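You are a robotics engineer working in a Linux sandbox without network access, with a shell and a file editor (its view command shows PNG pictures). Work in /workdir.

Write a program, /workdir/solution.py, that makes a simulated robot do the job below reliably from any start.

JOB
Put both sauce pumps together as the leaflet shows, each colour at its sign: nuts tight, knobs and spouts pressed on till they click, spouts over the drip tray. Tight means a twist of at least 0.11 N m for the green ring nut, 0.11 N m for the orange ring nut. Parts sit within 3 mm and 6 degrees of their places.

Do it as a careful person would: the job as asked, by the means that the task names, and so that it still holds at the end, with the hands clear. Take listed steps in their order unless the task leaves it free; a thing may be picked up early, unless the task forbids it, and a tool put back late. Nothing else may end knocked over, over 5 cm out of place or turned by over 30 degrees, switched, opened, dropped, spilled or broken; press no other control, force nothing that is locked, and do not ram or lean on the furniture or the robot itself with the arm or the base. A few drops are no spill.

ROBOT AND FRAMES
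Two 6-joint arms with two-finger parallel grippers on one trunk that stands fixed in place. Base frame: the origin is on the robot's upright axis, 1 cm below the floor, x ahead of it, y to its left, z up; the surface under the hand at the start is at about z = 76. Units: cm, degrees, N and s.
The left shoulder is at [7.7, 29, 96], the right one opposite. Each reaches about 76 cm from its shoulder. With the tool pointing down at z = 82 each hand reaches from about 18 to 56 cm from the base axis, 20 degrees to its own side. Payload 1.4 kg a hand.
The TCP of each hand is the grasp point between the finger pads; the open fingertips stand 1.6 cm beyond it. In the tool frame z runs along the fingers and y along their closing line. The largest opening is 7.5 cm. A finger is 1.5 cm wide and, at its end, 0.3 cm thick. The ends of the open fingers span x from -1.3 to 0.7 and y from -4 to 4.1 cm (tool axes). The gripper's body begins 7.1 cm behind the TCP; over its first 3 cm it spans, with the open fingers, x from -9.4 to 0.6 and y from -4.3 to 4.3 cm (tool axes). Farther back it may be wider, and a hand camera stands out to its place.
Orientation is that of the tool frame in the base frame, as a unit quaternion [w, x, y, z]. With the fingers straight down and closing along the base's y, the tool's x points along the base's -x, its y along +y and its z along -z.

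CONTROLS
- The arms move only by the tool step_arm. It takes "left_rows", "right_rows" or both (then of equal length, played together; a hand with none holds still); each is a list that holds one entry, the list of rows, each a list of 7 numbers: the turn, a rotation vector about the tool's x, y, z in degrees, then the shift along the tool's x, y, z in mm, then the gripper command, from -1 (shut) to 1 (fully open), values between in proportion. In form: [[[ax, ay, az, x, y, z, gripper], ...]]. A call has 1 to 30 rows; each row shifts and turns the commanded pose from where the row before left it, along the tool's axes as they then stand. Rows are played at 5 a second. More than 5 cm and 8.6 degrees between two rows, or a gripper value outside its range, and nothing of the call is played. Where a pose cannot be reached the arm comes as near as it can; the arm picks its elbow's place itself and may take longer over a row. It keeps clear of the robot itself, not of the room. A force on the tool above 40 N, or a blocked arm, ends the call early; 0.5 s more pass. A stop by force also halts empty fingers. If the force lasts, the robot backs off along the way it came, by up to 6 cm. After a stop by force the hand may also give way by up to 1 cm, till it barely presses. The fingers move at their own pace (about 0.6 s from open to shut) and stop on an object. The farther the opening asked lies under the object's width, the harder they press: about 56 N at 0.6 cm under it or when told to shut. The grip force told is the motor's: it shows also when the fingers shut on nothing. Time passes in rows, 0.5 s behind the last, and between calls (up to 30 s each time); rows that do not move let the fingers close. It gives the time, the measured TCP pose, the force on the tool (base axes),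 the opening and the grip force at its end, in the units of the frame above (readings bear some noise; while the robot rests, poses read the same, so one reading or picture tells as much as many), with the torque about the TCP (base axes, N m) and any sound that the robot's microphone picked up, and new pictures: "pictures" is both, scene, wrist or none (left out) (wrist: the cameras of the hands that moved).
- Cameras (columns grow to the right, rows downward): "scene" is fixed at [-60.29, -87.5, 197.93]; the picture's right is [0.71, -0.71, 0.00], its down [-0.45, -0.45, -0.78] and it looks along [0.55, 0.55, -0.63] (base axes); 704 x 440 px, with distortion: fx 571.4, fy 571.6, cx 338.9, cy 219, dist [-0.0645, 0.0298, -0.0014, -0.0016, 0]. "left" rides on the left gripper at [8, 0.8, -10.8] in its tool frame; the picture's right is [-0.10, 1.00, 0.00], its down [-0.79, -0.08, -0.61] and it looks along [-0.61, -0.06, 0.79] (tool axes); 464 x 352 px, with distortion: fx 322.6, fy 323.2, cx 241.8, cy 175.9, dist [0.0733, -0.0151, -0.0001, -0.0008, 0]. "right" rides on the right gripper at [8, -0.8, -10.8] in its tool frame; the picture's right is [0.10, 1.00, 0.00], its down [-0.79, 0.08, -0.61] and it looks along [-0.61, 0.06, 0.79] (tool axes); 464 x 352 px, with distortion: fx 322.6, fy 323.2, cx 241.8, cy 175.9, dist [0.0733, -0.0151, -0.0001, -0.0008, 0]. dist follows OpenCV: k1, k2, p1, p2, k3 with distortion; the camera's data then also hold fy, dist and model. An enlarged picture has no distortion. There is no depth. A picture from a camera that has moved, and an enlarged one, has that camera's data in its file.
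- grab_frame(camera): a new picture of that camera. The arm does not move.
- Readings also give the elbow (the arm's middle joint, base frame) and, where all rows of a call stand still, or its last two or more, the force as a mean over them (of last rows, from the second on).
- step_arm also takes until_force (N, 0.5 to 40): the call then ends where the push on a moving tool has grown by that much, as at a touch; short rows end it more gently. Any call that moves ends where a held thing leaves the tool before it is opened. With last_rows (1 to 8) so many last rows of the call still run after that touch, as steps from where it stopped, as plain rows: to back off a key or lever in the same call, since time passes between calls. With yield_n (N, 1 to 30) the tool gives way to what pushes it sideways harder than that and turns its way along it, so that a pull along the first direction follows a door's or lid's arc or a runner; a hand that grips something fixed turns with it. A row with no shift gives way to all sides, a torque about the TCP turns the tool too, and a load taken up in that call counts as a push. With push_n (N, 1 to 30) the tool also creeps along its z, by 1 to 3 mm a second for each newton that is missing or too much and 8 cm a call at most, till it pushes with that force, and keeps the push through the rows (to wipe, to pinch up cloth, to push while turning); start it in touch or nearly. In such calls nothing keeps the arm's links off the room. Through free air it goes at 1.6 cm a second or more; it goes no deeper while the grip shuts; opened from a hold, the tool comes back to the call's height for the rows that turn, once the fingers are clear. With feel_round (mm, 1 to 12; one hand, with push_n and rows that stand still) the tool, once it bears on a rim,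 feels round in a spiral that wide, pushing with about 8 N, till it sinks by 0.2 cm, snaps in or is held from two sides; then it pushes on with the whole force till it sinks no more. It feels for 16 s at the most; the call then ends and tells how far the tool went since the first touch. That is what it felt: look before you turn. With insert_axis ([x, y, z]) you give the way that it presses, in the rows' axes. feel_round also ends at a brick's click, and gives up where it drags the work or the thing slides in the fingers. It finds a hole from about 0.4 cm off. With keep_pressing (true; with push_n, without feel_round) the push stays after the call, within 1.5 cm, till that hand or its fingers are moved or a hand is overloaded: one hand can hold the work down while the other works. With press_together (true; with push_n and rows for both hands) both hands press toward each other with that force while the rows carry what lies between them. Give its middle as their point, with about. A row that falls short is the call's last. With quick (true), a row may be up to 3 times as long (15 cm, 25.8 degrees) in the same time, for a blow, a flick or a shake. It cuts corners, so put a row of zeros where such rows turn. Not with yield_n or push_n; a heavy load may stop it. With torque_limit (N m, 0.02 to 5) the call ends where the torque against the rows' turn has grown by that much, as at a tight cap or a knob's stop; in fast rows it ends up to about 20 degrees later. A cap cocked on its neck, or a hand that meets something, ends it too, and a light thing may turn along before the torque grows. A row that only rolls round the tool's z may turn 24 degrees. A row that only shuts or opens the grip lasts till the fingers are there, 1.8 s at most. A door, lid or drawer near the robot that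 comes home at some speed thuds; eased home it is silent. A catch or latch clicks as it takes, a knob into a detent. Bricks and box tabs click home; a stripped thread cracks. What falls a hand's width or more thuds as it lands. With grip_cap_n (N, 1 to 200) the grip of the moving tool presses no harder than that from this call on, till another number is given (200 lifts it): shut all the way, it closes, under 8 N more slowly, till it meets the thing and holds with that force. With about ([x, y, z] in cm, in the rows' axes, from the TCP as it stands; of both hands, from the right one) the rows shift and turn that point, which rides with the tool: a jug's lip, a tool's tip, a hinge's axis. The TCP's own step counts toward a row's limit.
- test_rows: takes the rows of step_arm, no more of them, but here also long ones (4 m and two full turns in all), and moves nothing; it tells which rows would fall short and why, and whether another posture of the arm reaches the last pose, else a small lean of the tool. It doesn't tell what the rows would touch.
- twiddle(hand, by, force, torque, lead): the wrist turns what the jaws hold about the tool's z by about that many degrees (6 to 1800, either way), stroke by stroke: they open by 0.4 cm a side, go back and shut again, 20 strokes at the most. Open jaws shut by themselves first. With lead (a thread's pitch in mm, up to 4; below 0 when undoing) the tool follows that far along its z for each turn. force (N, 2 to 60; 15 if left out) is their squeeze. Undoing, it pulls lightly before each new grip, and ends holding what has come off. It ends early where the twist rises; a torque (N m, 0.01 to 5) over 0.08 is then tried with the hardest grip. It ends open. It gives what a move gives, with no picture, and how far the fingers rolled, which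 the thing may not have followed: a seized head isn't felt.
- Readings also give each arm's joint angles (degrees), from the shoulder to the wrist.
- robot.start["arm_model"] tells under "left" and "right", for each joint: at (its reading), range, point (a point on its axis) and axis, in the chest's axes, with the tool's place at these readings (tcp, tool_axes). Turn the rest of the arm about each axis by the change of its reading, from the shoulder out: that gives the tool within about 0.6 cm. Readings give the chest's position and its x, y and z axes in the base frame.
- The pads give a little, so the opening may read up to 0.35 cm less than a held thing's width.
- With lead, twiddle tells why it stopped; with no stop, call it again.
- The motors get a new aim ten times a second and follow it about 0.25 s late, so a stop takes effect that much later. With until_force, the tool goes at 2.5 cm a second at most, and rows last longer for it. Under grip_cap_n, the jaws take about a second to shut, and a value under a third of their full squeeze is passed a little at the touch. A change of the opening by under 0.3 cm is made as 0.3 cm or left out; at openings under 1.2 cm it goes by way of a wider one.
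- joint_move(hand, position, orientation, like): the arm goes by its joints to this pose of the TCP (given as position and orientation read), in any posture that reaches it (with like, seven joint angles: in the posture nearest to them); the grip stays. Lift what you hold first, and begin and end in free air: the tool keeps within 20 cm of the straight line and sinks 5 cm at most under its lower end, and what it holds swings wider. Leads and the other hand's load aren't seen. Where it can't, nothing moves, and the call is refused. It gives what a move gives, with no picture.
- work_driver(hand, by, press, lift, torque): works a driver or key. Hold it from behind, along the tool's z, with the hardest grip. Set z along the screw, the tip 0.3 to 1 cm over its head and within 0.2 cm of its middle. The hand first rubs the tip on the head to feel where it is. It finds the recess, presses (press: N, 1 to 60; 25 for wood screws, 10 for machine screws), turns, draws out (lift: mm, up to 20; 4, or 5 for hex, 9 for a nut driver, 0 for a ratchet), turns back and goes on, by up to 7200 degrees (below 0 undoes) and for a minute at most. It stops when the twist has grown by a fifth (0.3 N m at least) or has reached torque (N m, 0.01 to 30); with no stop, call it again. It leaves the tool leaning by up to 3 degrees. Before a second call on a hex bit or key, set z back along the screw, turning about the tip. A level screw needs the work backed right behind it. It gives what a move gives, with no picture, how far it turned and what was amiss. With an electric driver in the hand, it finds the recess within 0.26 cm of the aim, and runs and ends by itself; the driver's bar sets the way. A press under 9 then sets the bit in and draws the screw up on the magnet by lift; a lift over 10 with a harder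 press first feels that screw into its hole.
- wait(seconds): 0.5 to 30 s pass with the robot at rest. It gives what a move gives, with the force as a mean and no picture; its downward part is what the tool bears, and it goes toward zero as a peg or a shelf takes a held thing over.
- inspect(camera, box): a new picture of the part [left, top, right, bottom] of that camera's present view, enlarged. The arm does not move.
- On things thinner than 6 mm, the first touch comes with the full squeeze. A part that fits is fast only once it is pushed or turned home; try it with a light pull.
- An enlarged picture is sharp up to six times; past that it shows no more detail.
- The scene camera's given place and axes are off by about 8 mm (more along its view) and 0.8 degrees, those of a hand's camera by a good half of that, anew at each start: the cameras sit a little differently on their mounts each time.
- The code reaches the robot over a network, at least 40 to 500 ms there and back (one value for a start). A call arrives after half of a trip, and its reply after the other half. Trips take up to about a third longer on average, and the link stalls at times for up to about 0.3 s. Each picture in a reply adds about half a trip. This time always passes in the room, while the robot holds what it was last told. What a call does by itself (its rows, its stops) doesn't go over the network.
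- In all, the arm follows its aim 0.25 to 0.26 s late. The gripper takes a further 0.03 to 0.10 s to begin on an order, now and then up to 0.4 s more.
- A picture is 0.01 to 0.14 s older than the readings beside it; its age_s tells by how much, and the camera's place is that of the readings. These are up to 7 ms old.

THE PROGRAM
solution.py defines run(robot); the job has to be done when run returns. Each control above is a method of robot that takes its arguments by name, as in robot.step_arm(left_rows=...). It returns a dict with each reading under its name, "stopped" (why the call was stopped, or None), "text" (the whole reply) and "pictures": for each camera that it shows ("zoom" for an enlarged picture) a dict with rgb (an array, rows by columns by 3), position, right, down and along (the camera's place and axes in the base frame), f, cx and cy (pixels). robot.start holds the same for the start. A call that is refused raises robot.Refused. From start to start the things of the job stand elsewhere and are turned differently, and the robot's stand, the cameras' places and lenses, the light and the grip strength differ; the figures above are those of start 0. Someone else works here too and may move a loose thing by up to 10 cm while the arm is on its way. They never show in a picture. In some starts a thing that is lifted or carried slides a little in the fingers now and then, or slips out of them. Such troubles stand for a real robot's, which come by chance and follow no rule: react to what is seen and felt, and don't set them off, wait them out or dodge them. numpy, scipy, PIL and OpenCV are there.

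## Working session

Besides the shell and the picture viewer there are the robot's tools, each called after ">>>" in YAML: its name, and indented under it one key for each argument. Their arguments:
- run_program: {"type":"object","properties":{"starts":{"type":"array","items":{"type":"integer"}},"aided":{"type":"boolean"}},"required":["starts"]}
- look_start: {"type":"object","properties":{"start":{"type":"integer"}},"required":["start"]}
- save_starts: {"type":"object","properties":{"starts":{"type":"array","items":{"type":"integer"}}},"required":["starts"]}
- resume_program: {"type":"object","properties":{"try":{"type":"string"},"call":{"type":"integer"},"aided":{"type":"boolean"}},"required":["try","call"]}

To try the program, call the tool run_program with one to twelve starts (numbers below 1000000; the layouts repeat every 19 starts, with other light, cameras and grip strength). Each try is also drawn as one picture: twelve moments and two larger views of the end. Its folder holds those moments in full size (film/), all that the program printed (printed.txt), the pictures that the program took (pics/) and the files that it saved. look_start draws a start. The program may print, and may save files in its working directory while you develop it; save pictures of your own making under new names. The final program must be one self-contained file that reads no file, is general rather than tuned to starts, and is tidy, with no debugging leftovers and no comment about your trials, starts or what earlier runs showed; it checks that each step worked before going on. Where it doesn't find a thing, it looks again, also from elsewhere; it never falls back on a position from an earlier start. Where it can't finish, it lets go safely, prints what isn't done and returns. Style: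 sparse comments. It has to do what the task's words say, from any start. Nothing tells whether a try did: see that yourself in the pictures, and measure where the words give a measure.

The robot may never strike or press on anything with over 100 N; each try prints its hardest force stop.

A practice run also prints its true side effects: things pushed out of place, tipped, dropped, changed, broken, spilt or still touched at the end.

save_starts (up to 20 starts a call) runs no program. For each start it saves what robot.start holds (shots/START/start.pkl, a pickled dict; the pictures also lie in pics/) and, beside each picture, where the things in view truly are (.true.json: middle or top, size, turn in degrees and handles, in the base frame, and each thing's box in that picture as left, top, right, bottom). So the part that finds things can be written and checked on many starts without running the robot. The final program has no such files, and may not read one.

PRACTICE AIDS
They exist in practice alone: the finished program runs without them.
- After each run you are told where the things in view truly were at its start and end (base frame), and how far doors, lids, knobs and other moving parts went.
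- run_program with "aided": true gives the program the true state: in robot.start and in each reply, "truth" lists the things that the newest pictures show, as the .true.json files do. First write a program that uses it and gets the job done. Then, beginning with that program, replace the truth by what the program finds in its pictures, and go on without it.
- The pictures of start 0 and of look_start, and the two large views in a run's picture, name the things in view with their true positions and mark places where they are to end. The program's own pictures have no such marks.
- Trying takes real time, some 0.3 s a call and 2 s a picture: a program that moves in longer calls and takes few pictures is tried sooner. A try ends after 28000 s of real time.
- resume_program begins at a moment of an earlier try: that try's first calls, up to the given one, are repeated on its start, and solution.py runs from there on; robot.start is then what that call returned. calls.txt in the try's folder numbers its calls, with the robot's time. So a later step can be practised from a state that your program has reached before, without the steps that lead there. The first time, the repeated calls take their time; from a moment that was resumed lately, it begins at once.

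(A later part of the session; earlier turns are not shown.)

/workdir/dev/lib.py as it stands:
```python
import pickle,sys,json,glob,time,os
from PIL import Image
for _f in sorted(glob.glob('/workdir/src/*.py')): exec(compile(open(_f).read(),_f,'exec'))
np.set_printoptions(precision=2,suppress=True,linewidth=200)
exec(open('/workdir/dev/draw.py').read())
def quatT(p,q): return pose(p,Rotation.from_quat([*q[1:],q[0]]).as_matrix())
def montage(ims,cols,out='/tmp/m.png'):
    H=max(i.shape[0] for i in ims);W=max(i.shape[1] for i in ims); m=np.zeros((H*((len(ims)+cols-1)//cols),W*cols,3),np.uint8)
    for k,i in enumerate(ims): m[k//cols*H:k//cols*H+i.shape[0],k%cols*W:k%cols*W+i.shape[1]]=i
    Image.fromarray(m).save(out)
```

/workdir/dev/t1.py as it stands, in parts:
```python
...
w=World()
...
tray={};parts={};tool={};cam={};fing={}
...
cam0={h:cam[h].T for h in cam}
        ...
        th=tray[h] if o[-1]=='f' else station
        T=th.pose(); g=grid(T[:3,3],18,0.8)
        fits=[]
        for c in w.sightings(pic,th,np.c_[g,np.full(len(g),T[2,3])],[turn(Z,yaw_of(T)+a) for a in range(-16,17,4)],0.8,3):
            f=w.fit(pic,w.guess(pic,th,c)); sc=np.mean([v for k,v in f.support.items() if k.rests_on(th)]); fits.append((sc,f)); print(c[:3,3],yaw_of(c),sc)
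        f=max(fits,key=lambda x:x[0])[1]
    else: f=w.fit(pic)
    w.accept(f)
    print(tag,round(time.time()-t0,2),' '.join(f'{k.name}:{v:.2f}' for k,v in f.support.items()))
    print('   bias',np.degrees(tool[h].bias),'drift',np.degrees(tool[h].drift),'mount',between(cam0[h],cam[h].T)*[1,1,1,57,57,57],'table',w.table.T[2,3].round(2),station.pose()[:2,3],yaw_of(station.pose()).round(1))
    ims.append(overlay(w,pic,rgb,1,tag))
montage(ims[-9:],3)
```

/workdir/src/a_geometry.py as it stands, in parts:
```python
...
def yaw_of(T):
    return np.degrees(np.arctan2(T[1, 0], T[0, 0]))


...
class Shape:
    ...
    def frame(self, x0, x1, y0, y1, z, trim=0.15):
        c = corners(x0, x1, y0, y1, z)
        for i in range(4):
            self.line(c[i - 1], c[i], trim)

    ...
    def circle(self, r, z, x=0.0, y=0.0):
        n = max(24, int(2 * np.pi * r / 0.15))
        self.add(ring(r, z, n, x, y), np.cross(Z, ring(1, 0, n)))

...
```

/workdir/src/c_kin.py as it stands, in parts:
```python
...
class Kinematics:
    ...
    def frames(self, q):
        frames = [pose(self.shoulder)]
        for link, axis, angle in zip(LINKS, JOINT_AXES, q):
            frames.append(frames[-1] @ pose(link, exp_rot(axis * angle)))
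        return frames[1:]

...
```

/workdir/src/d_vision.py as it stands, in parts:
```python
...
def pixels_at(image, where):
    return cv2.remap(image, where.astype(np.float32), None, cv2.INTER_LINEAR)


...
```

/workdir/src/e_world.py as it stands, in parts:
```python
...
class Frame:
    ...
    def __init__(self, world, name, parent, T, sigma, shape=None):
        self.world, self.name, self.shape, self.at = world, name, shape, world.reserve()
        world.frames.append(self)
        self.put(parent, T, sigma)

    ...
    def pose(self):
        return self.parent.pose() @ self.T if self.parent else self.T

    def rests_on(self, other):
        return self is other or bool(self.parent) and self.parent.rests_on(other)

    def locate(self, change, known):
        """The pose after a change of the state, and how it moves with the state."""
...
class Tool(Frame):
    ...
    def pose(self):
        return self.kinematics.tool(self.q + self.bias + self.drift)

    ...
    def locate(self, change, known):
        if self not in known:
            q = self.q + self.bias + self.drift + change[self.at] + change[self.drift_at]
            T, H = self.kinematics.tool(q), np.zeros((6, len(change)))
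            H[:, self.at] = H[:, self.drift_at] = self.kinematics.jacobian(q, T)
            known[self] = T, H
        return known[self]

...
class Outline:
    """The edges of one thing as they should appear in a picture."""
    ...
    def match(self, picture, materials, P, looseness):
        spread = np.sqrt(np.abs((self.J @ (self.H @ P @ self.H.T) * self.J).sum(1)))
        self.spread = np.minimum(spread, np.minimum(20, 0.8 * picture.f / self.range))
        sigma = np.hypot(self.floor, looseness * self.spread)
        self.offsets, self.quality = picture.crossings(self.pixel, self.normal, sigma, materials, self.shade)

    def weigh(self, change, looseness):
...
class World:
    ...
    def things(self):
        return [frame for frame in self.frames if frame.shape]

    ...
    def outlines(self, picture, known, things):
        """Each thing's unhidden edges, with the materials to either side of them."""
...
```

View /tmp/m.png

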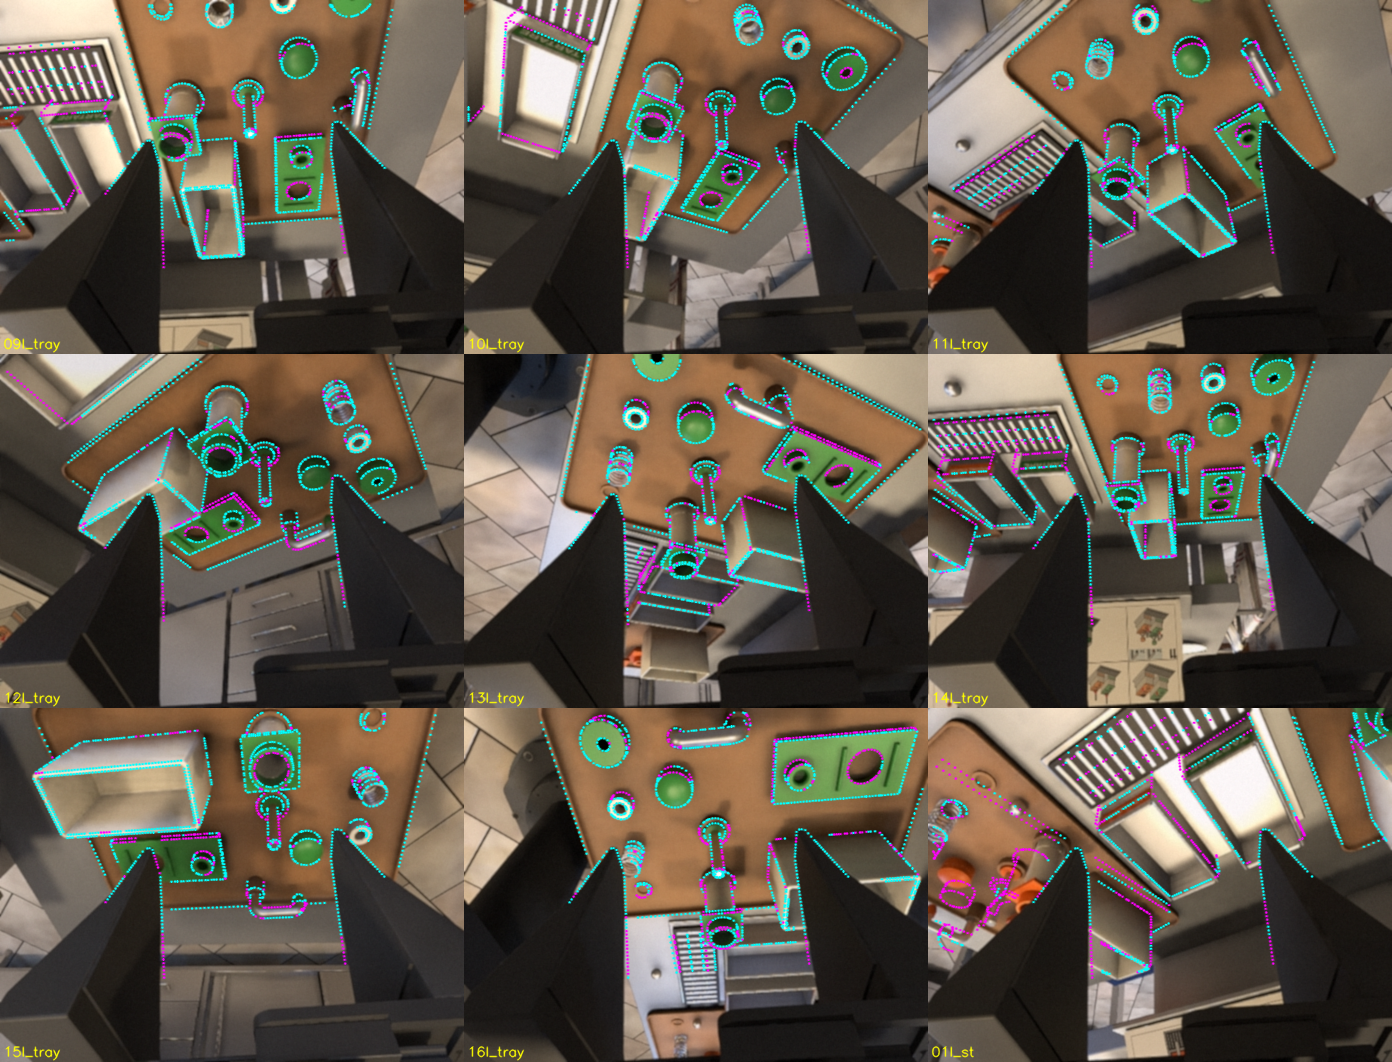

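```bash
cd /workdir && python3 - <<'EOF'
s=open('/workdir/src/e_world.py').read()
s=s.replace('''        world.frames.append(self)
''','''        self.lost = False
        world.frames.append(self)
''')
s=s.replace('''    def rests_on(self, other):''','''    def known(self):
        return not self.lost and (not self.parent or self.parent.known())

    def rests_on(self, other):''')
s=s.replace("return [frame for frame in self.frames if frame.shape]","return [frame for frame in self.frames if frame.shape and frame.known()]")
s=s.replace('''        sigma = np.hypot(self.floor, looseness * self.spread)
        self.offsets''','''        sigma = np.hypot(self.floor, looseness * self.spread)
        materials[1, self.shade < 0] = ANY
        self.offsets''')
open('/workdir/src/e_world.py','w').write(s)
s=open('dev/t1.py').read()
s=s.replace("cam0={","station.lost=tray['left'].lost=tray['right'].lost=parts['left','ball'].lost=parts['right','ball'].lost=True\ncam0={")
s=s.replace("        T=th.pose();","        th.lost=False; T=th.pose();")
open('dev/t1.py','w').write(s)
EOF
python3 dev/t1.py 09f,10f,11,12,13,14,15,16,01s,02,03,04,05,06,07,08,17,18,19,20,21,22,23,24,25,26,27,28,29,30,31,32,33,34,40f,41f,42,43,44,45,35,36,37,38,39 | cut -c1-200
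```

```text
[42.  26.3 76. ] 0.0 0.7088914712416914
[40.4 26.3 76. ] 0.0 0.7075907501618577
[48.4 23.9 76. ] 12.0 0.1637824084186437
09l_tray 1.24 trayl:0.70 jarL:0.75 lidL:0.69 barrelL:0.63 springL:0.82 pistonL:0.70 nutL:0.78 collarL:0.71 knobL:0.67 spoutL:0.64 fl:0.71 fl:0.66
   bias [ 0.12 -1.3  -1.3  -1.34 -0.42 -0.09] drift [ 0.   -0.03 -0.03 -0.03 -0.01 -0.  ] mount [-0.01  0.36  0.58  1.22  0.46  0.91] table 75.55 [45.26  3.52] -0.5
[44.08 25.54 76.05] -0.6512658207281136 0.706833578570238
[44.08 23.94 76.05] -4.6512658207281135 0.6761898019174123
[45.68 26.34 76.05] 7.3487341792718865 0.6902970221295255
10l_tray 1.12 trayl:0.72 jarL:0.68 lidL:0.61 barrelL:0.64 springL:0.78 pistonL:0.69 nutL:0.78 collarL:0.75 knobL:0.72 fl:0.65 fl:0.64
   bias [ 0.27  0.01 -1.97 -1.77  0.24  2.06] drift [-0.02 -0.07 -0.    0.18  0.5  -0.07] mount [0.04 0.37 0.58 1.25 0.28 0.91] table 75.06 [45.33  3.43] -2.4
11l_tray 0.13 trayl:0.68 jarL:0.72 lidL:0.54 barrelL:0.58 springL:0.80 pistonL:0.69 collarL:0.71 knobL:0.61 spoutL:0.55 fl:0.67 fl:0.64
   bias [ 0.01  0.86 -2.4  -1.92 -0.15  0.84] drift [ 0.02  0.03 -0.01  0.11 -0.62  0.02] mount [0.04 0.32 0.57 1.03 0.26 0.91] table 74.85 [45.81  3.51] -1.6
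12l_tray 0.14 trayl:0.76 jarL:0.72 lidL:0.50 barrelL:0.75 springL:0.75 pistonL:0.70 nutL:0.79 collarL:0.72 knobL:0.79 spoutL:0.44 fl:0.66 fl:0.65
   bias [ 0.22  0.87 -2.46 -1.44  0.41  1.76] drift [-0.1   0.15 -0.15  0.29  0.87 -0.18] mount [0.06 0.25 0.57 0.73 0.2  0.93] table 74.87 [45.49  3.61] -2.0
13l_tray 0.13 trayl:0.72 jarL:0.68 lidL:0.47 barrelL:0.62 springL:0.74 pistonL:0.62 nutL:0.74 collarL:0.61 knobL:0.59 spoutL:0.54 fl:0.68 fl:0.63
   bias [-0.63  1.19 -3.1  -0.77 -0.08  0.77] drift [ 0.08  0.15 -0.18  0.49 -0.88  0.13] mount [0.04 0.2  0.56 0.51 0.28 0.97] table 74.99 [44.9   3.57] -2.3
14l_tray 0.11 trayl:0.71 jarL:0.67 lidL:0.59 barrelL:0.64 springL:0.77 pistonL:0.70 nutL:0.80 collarL:0.72 knobL:0.74 spoutL:0.59 fl:0.67 fl:0.59
   bias [-0.24 -0.33 -2.11 -0.36 -0.02  0.73] drift [ 0.02 -0.11  0.09 -0.29 -0.03 -0.01] mount [0.04 0.2  0.54 0.53 0.27 0.98] table 75.38 [44.21  3.91] -1.8
15l_tray 0.14 trayl:0.70 jarL:0.84 lidL:0.47 barrelL:0.83 springL:0.72 pistonL:0.60 collarL:0.70 knobL:0.76 spoutL:0.41 fl:0.70 fl:0.55
   bias [ 0.7  -0.39 -1.66 -0.6   0.3   0.41] drift [-0.27  0.24 -0.17  0.09  0.97 -0.17] mount [0.04 0.18 0.53 0.43 0.25 0.99] table 75.22 [45.11  4.99] 0.1
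16l_tray 0.15 trayl:0.59 jarL:0.65 lidL:0.52 barrelL:0.48 springL:0.65 pistonL:0.62 nutL:0.62 collarL:0.62 knobL:0.58 spoutL:0.62 fl:0.65 fl:0.60
   bias [-0.41 -0.5  -1.8  -0.15  0.06  0.45] drift [ 0.23  0.34 -0.34  0.53 -0.8   0.21] mount [0.07 0.15 0.52 0.3  0.15 1.01] table 75.35 [46.31  1.16] 0.9
[45.91  3.16 75.35] -3.1242661787924844 0.5434406104484505
[45.91 -7.24 75.35] -3.1242661787924844 0.33588006510728186
[45.11 -4.84 75.35] 4.875733821207516 0.27718549056617847
01l_st 0.55 station:0.54 trayl:0.83 jarL:0.61 barrelL:0.68 fl:0.62 fl:0.60
   bias [ 0.04 -0.56 -2.02  0.17  0.15  0.58] drift [0.17 0.22 0.04 0.22 0.35 0.22] mount [0.08 0.18 0.51 0.39 0.11 1.  ] table 75.49 [46.32  3.77] -3.6
02l_st 0.08 station:0.62 trayl:0.54 fl:0.71 fl:0.58
   bias [-0.03 -0.51 -2.02  0.07  0.21  0.5 ] drift [-0.05  0.28  0.02 -0.13  0.38  0.16] mount [0.08 0.19 0.5  0.46 0.12 1.03] table 75.48 [46.35  3.75] -3.6
03l_st 0.09 station:0.71 trayl:0.76 jarL:0.65 barrelL:0.76 fl:0.63 fl:0.59
   bias [ 0.41 -0.43 -1.81 -0.18  0.29  0.46] drift [ 0.23  0.35  0.22 -0.12  0.74  0.17] mount [0.09 0.19 0.5  0.47 0.08 1.04] table 75.37 [46.65  3.99] -3.0
04l_st 0.1 station:0.62 trayl:0.82 jarL:0.69 barrelL:0.72 fl:0.67 fl:0.60
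   bias [ 0.5  -0.38 -1.59 -0.39  0.36  0.45] drift [0.06 0.24 0.28 0.1  0.77 0.19] mount [0.09 0.21 0.5  0.51 0.08 1.05] table 75.26 [46.71  4.07] -2.9
05l_st 0.1 station:0.65 trayl:0.74 jarL:0.67 barrelL:0.78 fl:0.62 fl:0.62
   bias [ 0.81 -0.38 -0.66 -1.36  0.38  0.51] drift [-0.06 -0.15  0.26  0.14  0.52  0.3 ] mount [0.09 0.22 0.48 0.56 0.08 1.06] table 74.85 [46.93  4.27] -2.6
06l_st 0.1 station:0.70 trayl:0.48 jarL:0.62 barrelL:0.73 fl:0.68 fl:0.63
   bias [ 1.25 -0.38 -0.37 -1.7   0.31  0.59] drift [ 0.2  -0.04  0.38 -0.25 -0.12  0.31] mount [0.09 0.23 0.47 0.59 0.09 1.07] table 74.75 [47.13  4.53] -2.2
07l_st 0.08 station:0.68 fl:0.68 fl:0.58
   bias [ 1.09 -0.35 -0.22 -1.89  0.35  0.55] drift [ 0.05  0.36  0.09 -0.31  0.21 -0.04] mount [0.09 0.24 0.47 0.65 0.07 1.08] table 74.69 [47.06  4.43] -2.3
08l_st 0.08 station:0.70 trayl:0.81 fl:0.67 fl:0.58
   bias [ 1.09 -0.41  0.05 -2.11  0.34  0.62] drift [ 0.52  0.25 -0.03 -0.2   0.02  0.1 ] mount [0.1  0.25 0.46 0.7  0.05 1.08] table 74.61 [46.99  4.4 ] -2.4
17l_jar 0.12 station:0.71 trayl:0.73 jarL:0.77 barrelL:0.70 pistonL:0.71 fl:0.63 fl:0.63
   bias [ 2.17 -0.36  0.01 -2.09  0.28  0.68] drift [ 0.63  0.    0.06  0.22 -0.64  0.4 ] mount [0.1  0.26 0.46 0.7  0.03 1.08] table 74.62 [47.45  5.12] -1.5
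18l_lid 0.15 station:0.75 trayl:0.66 jarL:0.62 lidL:0.65 springL:0.75 pistonL:0.65 knobL:0.55 spoutL:0.56 fl:0.69 fl:0.60
   bias [ 2.29 -0.38  0.07 -2.07  0.25  0.55] drift [ 0.48  0.23 -0.06  0.46 -1.18  0.51] mount [0.1  0.26 0.45 0.71 0.05 1.09] table 74.62 [47.49  5.21] -1.2
19l_lid 0.12 trayl:0.77 jarL:0.81 lidL:0.76 barrelL:0.69 pistonL:0.64 knobL:0.49 spoutL:0.61 fl:0.74 fl:0.61
   bias [ 2.36 -0.29  0.07 -2.11  0.36  0.48] drift [-0.06  0.21  0.25 -0.03  0.96 -0.09] mount [0.1  0.26 0.45 0.69 0.02 1.09] table 74.59 [47.56  5.27] -1.1
20l_barrel 0.13 station:0.64 trayl:0.71 jarL:0.73 lidL:0.63 barrelL:0.75 pistonL:0.68 knobL:0.66 fl:0.63 fl:0.59
   bias [ 2.3  -0.23  0.41 -2.56  0.35  0.52] drift [ 0.02 -0.1   0.3  -0.66  0.19 -0.01] mount [0.1  0.25 0.44 0.68 0.03 1.09] table 74.41 [47.56  5.21] -1.2
21l_barrel 0.11 station:0.73 trayl:0.77 jarL:0.73 barrelL:0.71 springL:0.78 pistonL:0.76 fl:0.67 fl:0.57
   bias [ 2.47 -0.22  0.24 -2.41  0.3   0.52] drift [ 0.14  0.03 -0.01  0.1  -0.55  0.24] mount [0.1  0.25 0.43 0.68 0.03 1.09] table 74.48 [47.65  5.32] -1.0
22l_barrel 0.16 station:0.83 trayl:0.74 jarL:0.73 lidL:0.57 barrelL:0.71 springL:0.80 pistonL:0.50 nutL:0.80 collarL:0.67 knobL:0.75 spoutL:0.53 fl:0.70 fl:0.62
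   bias [ 1.75 -0.13 -0.02 -2.15  0.37  0.55] drift [-0.06  0.51 -0.34  0.38  1.   -0.4 ] mount [0.1  0.24 0.42 0.63 0.03 1.1 ] table 74.56 [47.31  4.82] -1.7
23l_piston 0.14 station:0.66 trayl:0.73 jarL:0.77 lidL:0.72 barrelL:0.61 pistonL:0.70 knobL:0.73 spoutL:0.46 fl:0.63 fl:0.58
   bias [ 1.75 -0.06  0.26 -2.54  0.34  0.58] drift [ 0.01 -0.34  0.42 -0.66 -0.09  0.06] mount [ 0.11  0.24  0.41  0.6  -0.01  1.13] table 74.39 [47.31  4.8 ] -1.8
24l_piston 0.15 station:0.70 trayl:0.58 jarL:0.68 lidL:0.59 barrelL:0.59 springL:0.81 pistonL:0.60 collarL:0.72 knobL:0.78 fl:0.76 fl:0.51
   bias [ 2.03  0.01 -0.   -2.31  0.29  0.54] drift [ 0.18 -0.01 -0.17  0.47 -0.78  0.29] mount [ 0.11  0.23  0.41  0.58 -0.01  1.14] table 74.46 [47.46  4.98] -1.5
25l_piston 0.15 trayl:0.70 jarL:0.74 lidL:0.61 barrelL:0.65 springL:0.75 pistonL:0.56 nutL:0.84 collarL:0.76 knobL:0.75 spoutL:0.72 fl:0.74 fl:0.73
   bias [ 1.83  0.05 -0.01 -2.31  0.36  0.44] drift [-0.13  0.14  0.1   0.09  0.81 -0.37] mount [ 0.12  0.23  0.4   0.56 -0.05  1.19] table 74.45 [47.38  4.84] -1.7
26l_spout 0.13 trayl:0.73 jarL:0.62 lidL:0.64 barrelL:0.58 pistonL:0.60 knobL:0.57 spoutL:0.63 fl:0.75 fl:0.60
   bias [ 1.83  0.05  0.1  -2.45  0.33  0.48] drift [-0.08 -0.33  0.18 -0.28 -0.31  0.07] mount [ 0.13  0.23  0.39  0.57 -0.07  1.19] table 74.4 [47.38  4.84] -1.7
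27l_spout 0.15 station:0.48 trayl:0.76 jarL:0.63 lidL:0.51 barrelL:0.48 pistonL:0.55 nutL:0.73 collarL:0.40 knobL:0.50 spoutL:0.57 fl:0.69 fl:0.56
   bias [ 2.14  0.12 -0.11 -2.27  0.27  0.45] drift [ 0.18  0.08 -0.14  0.41 -1.08  0.34] mount [ 0.12  0.23  0.39  0.55 -0.04  1.2 ] table 74.45 [47.53  5.05] -1.4
28l_spout 0.1 trayl:0.82 jarL:0.68 lidL:0.68 barrelL:0.61 pistonL:0.76 nutL:0.83 knobL:0.78 spoutL:0.61 fl:0.76 fl:0.61
   bias [ 2.02  0.13 -0.05 -2.32  0.31  0.44] drift [-0.11 -0.04  0.13  0.11  0.59 -0.15] mount [ 0.12  0.23  0.38  0.55 -0.05  1.21] table 74.42 [47.47  4.97] -1.5
29l_small 0.15 station:0.65 trayl:0.67 jarL:0.58 lidL:0.57 barrelL:0.72 springL:0.80 pistonL:0.66 nutL:0.75 collarL:0.65 knobL:0.69 spoutL:0.72 fl:0.75 fl:0.61
   bias [ 1.95  0.12  0.04 -2.43  0.3   0.42] drift [-0.15 -0.32  0.16 -0.37 -0.15 -0.09] mount [ 0.13  0.23  0.38  0.55 -0.08  1.23] table 74.39 [47.43  4.92] -1.5
30l_small 0.16 station:0.53 trayl:0.76 jarL:0.35 lidL:0.55 barrelL:0.52 springL:0.59 pistonL:0.56 nutL:0.76 collarL:0.66 knobL:0.58 spoutL:0.54 fl:0.72 fl:0.64
   bias [ 2.09  0.21 -0.07 -2.36  0.24  0.4 ] drift [ 0.08  0.14 -0.03  0.28 -1.16  0.32] mount [ 0.12  0.23  0.38  0.54 -0.06  1.25] table 74.38 [47.52  5.02] -1.4
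31l_small 0.15 trayl:0.66 jarL:0.70 lidL:0.71 barrelL:0.79 springL:0.80 pistonL:0.66 nutL:0.81 collarL:0.72 knobL:0.77 spoutL:0.66 fl:0.74 fl:0.61
   bias [ 1.81  0.28 -0.14 -2.34  0.28  0.38] drift [-0.21  0.18 -0.07  0.25  0.91 -0.51] mount [ 0.13  0.23  0.37  0.53 -0.08  1.26] table 74.37 [47.41  4.82] -1.7
32l_spring 0.16 station:0.50 trayl:0.65 jarL:0.70 lidL:0.62 barrelL:0.70 springL:0.82 pistonL:0.71 nutL:0.81 collarL:0.75 spoutL:0.55 fl:0.69 fl:0.52
   bias [ 1.94  0.28 -0.1  -2.39  0.28  0.38] drift [ 0.13 -0.24  0.13 -0.41 -0.03  0.08] mount [ 0.13  0.23  0.37  0.53 -0.09  1.27] table 74.36 [47.45  4.9 ] -1.5
33l_spring 0.14 station:0.67 trayl:0.70 jarL:0.44 lidL:0.60 barrelL:0.55 springL:0.78 pistonL:0.56 collarL:0.69 knobL:0.72 fl:0.65 fl:0.72
   bias [ 1.95  0.32 -0.12 -2.39  0.22  0.35] drift [ 0.09  0.05  0.07  0.06 -0.97  0.18] mount [ 0.13  0.23  0.36  0.53 -0.09  1.29] table 74.34 [47.46  4.9 ] -1.5
34l_spring 0.15 station:0.80 trayl:0.78 jarL:0.66 lidL:0.49 barrelL:0.81 springL:0.69 pistonL:0.65 nutL:0.76 collarL:0.68 knobL:0.72 spoutL:0.53 fl:0.73 fl:0.58
   bias [ 1.73  0.39 -0.2  -2.35  0.27  0.34] drift [-0.21  0.3  -0.16  0.28  0.96 -0.5 ] mount [ 0.14  0.23  0.36  0.52 -0.1   1.29] table 74.34 [47.38  4.75] -1.7
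[ 42.1  -18.91  74.84] -1.7433910336806926 0.671862584173889
[ 42.9  -20.51  74.84] -13.743391033680693 0.504844860554314
[ 43.7  -18.91  74.84] -5.743391033680694 0.5292289166829881
40r_tray 1.36 station:0.67 jarL:0.70 trayr:0.68 jarR:0.68 lidR:0.60 barrelR:0.63 springR:0.80 pistonR:0.74 nutR:0.71 collarR:0.68 knobR:0.63 spoutR:0.56 fr:0.65 fr:0.73
   bias [-0.37  1.41 -1.52 -0.65 -1.08 -0.96] drift [-0.01  0.03 -0.03 -0.01 -0.02 -0.02] mount [ 0.45  0.3  -0.07  2.15  0.44 -0.29] table 74.25 [46.56  3.41] -3.6
[ 43.03 -19.43  74.75] -3.5229891522619106 0.6657446473627434
[ 41.43 -19.43  74.75] 0.47701084773808944 0.6302375348340515
[ 44.63 -19.43  74.75] -7.5229891522619114 0.6680002484961878
41r_tray 1.34 station:0.68 trayl:0.66 trayr:0.69 jarR:0.72 lidR:0.37 barrelR:0.64 springR:0.76 pistonR:0.70 nutR:0.77 collarR:0.72 knobR:0.72 spoutR:0.60 fr:0.61 fr:0.72
   bias [-0.33  1.76 -1.73 -0.45 -0.66 -0.93] drift [-0.08  0.05  0.05  0.1   0.44 -0.04] mount [ 0.48  0.28 -0.08  2.02  0.35 -0.25] table 74.25 [46.55  3.4 ] -3.6
42r_tray 0.17 station:0.61 trayr:0.70 jarR:0.73 lidR:0.60 barrelR:0.54 springR:0.73 pistonR:0.75 nutR:0.63 collarR:0.68 knobR:0.64 spoutR:0.32 fr:0.64 fr:0.71
   bias [-0.19  1.96 -1.95 -0.12 -1.28 -0.61] drift [-0.04  0.09 -0.04  0.2  -0.78  0.04] mount [ 0.47  0.21 -0.07  1.77  0.37 -0.33] table 74.25 [46.59  3.46] -3.5
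43r_tray 0.21 station:0.72 trayr:0.68 jarR:0.61 lidR:0.42 barrelR:0.64 springR:0.74 pistonR:0.66 nutR:0.71 collarR:0.62 knobR:0.80 spoutR:0.35 fr:0.65 fr:0.69
   bias [-0.11  1.76 -1.74  0.27 -0.9  -0.1 ] drift [ 0.07  0.27 -0.3   0.34  0.91  0.11] mount [ 0.42  0.15 -0.07  1.5   0.56 -0.34] table 74.26 [46.49  3.32] -3.8
44r_tray 0.17 station:0.77 trayr:0.75 jarR:0.70 lidR:0.46 barrelR:0.55 springR:0.76 pistonR:0.73 nutR:0.61 collarR:0.61 knobR:0.62 spoutR:0.59 fr:0.69 fr:0.70
   bias [-0.42  1.36 -1.19  0.5  -1.18 -0.07] drift [-0.04  0.33 -0.41  0.46 -0.9   0.13] mount [ 0.45  0.09 -0.09  1.25  0.44 -0.38] table 74.24 [46.31  3.03] -4.1
45r_tray 0.17 station:0.70 trayl:0.48 jarL:0.68 trayr:0.69 jarR:0.58 lidR:0.54 barrelR:0.54 springR:0.76 pistonR:0.69 nutR:0.65 collarR:0.67 knobR:0.68 spoutR:0.55 fr:0.59 fr:0.65
   bias [-0.64 -0.14  0.69  0.14 -1.27  0.38] drift [ 0.12 -0.23  0.38 -0.02 -0.39  0.04] mount [ 0.44  0.1  -0.12  1.3   0.49 -0.39] table 74.25 [45.98  2.56] -4.8
35r_st 0.18 station:0.63 trayl:0.73 jarL:0.67 barrelL:0.69 springL:0.69 pistonL:0.53 fl:0.00 trayr:0.85 jarR:0.74 barrelR:0.67 fr:0.58 fr:0.72
   bias [-0.74  0.04  0.56  0.04 -1.22  0.2 ] drift [-0.42 -0.08  0.44 -0.26 -0.   -0.35] mount [ 0.43  0.1  -0.13  1.3   0.52 -0.41] table 74.27 [46.03  2.65] -4.7
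36r_st 0.14 station:0.58 trayl:0.74 jarL:0.50 lidL:0.49 barrelL:0.71 fl:0.03 fr:0.71
   bias [-0.81  0.12  0.53  0.11 -1.3   0.04] drift [-0.27  0.41  0.32 -0.14 -0.47 -0.64] mount [ 0.42  0.1  -0.12  1.28  0.55 -0.36] table 74.29 [46.02  2.62] -4.7
37r_st 0.19 station:0.67 trayl:0.67 jarL:0.69 lidL:0.43 barrelL:0.64 springL:0.55 pistonL:0.63 collarL:0.47 knobL:0.74 spoutL:0.45 trayr:0.73 jarR:0.63 barrelR:0.66 fr:0.64 fr:0.63
   bias [-0.91 -0.18  0.99 -0.04 -1.21  0.05] drift [-0.29  0.19  0.4  -0.39  0.31 -0.78] mount [ 0.42  0.1  -0.14  1.29  0.55 -0.37] table 74.29 [45.93  2.5 ] -4.9
38r_st 0.18 station:0.71 trayl:0.76 jarL:0.61 lidL:0.26 barrelL:0.66 springL:0.48 nutL:0.56 fl:0.00 trayr:0.54 jarR:0.76 barrelR:0.65 fr:0.70 fr:0.66
   bias [-0.99 -0.14  0.95 -0.04 -1.09  0.06] drift [-0.48  0.18  0.19 -0.21  0.79 -0.49] mount [ 0.41  0.1  -0.15  1.29  0.58 -0.44] table 74.3 [45.93  2.49] -4.9
39r_st 0.18 station:0.70 trayl:0.67 jarL:0.61 lidL:0.47 barrelL:0.67 springL:0.35 nutL:0.71 collarL:0.64 knobL:0.64 fr:0.66 fr:0.67
   bias [-1.13 -0.21  1.09 -0.05 -0.99  0.07] drift [-0.53  0.1  -0.01  0.13  0.84 -0.26] mount [ 0.4   0.1  -0.16  1.28  0.63 -0.48] table 74.29 [45.9   2.43] -5.0
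```

View /tmp/m.png

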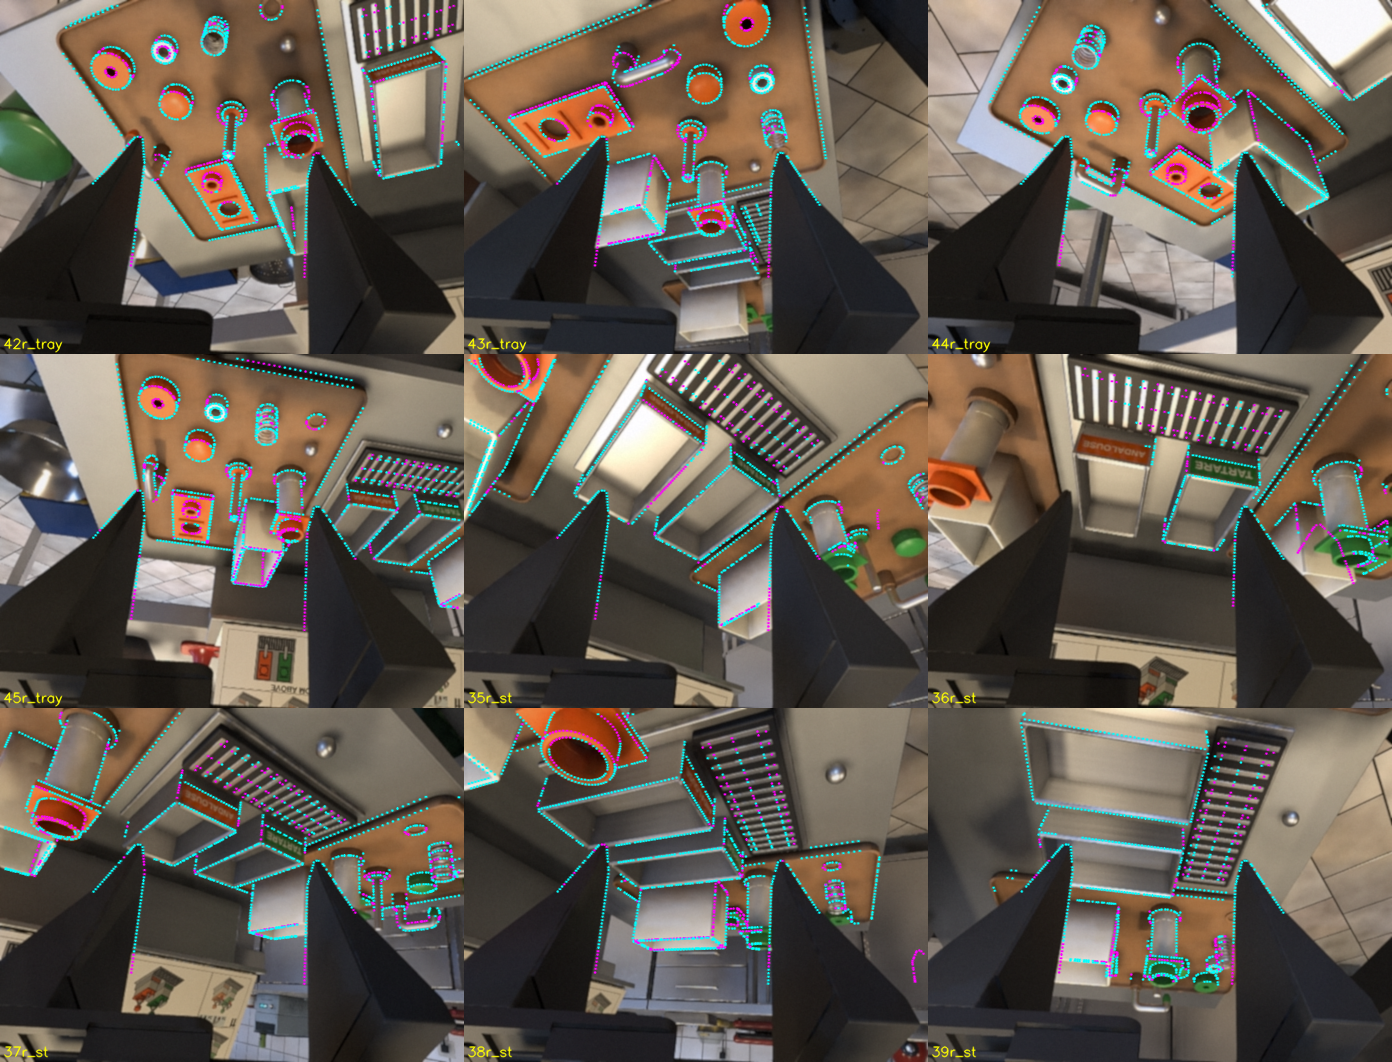

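```bash
cd /workdir && sed -e "s/else: f=w.fit(pic)/else: f=w.fit(pic,skip=SK)/; s/w.fit(pic,w.guess(pic,th,c))/w.fit(pic,w.guess(pic,th,c),SK)/; s/^ims=\[\]/ims=[]; SK=fing['left']+fing['right']; ST=[]; FP=[]/" dev/t1.py | grep -v "print(tag" > dev/t2.py && python3 - <<'EOF'
s=open('/workdir/dev/t2.py').read()
s=s.replace("; print(c[:3,3],yaw_of(c),sc)","")
s=s.replace("    print('   bias'","    if o in '30 31 33 34 38 39'.split(): print('   bias'")
s=s.replace("    ims.append(","""    for ol,m in w.outlines(pic,w.locate(),w.things()):
        for k,mm in zip((-2.5,2.5),m): ST.append(np.c_[mm,pixels_at(pic.chroma,(ol.pixel+k*ol.normal)[None])[0]])
    FP.append((h,pic,rgb))
    ims.append(""")
s+="""
ST=np.vstack(ST)
for m in range(1,5): print(m,*np.percentile(ST[ST[:,0]==m,1:],[10,50,90],axis=0))
ims=[]
for h in cam:
    mean=np.mean([np.minimum(r,110) for hh,p,r in FP if hh==h],0); pic=[p for hh,p,r in FP if hh==h][0]
    im=cv2.resize((mean*2.2).astype(np.uint8),None,fx=5,fy=5,interpolation=cv2.INTER_CUBIC)
    for f in fing[h]:
        for p in (Outline(f,pic,w.locate()).pixel+.5)*5-.5: cv2.circle(im,(int(p[0]*16),int(p[1]*16)),24,(255,0,255),-1,cv2.LINE_AA,4)
    ims.append(im[550:1500,500:2000])
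    pickle.dump((mean,pic.f,pic.centre,cam[h].T,cam0[h]),open(f'/tmp/fing_{h}.pkl','wb'))
montage(ims,1)
"""
open('/workdir/dev/t2.py','w').write(s)
EOF
python3 dev/t2.py 09f,10f,11,12,13,14,15,16,01s,02,03,04,05,06,07,08,17,18,19,20,21,22,23,24,25,26,27,28,29,30,31,32,33,34,40f,41f,42,43,44,45,35,36,37,38,39 | cut -c1-200
```

```text
   bias [ 0.15  0.32 -0.41 -1.83  0.38  1.54] drift [ 0.04 -0.07  0.08 -0.29 -0.58  0.18] mount [ 0.    0.05  0.41 -0.49  0.35  0.49] table 74.52 [46.51  3.7 ] -3.7
   bias [ 0.13  0.31 -0.35 -1.88  0.38  1.52] drift [ 0.1  -0.1   0.16 -0.19  0.04 -0.23] mount [ 0.    0.05  0.4  -0.48  0.34  0.48] table 74.5 [46.5   3.69] -3.7
   bias [ 0.15  0.31 -0.31 -1.92  0.37  1.52] drift [-0.   -0.21  0.15 -0.16 -0.23  0.09] mount [ 0.    0.05  0.4  -0.48  0.35  0.49] table 74.48 [46.49  3.69] -3.7
   bias [ 0.06  0.32 -0.26 -1.98  0.38  1.49] drift [ 0.05  0.03  0.11 -0.29  0.11 -0.26] mount [-0.    0.06  0.4  -0.47  0.35  0.48] table 74.45 [46.46  3.62] -3.8
   bias [-0.97  0.39 -0.06  1.28 -0.96 -0.19] drift [-0.08  0.05  0.01  0.09 -0.2  -0.41] mount [ 0.57 -0.28 -0.08  0.12  0.37 -0.01] table 74.38 [45.82  2.53] -5.2
   bias [-1.05  0.36  0.16  1.08 -0.98 -0.22] drift [-0.21  0.1  -0.16 -0.08 -0.09 -0.09] mount [ 0.53 -0.26 -0.14  0.13  0.36  0.02] table 74.34 [45.79  2.45] -5.2
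1 [ 0.04 -0.27] [ 0.09 -0.15] [ 0.22 -0.04]
2 [ 0.24 -0.47] [ 0.31 -0.38] [ 0.37 -0.28]
3 [-0.63 -0.83] [-0.45 -0.69] [-0.14 -0.51]
4 [ 0.49 -1.06] [ 0.66 -0.64] [ 0.87 -0.4 ]
```

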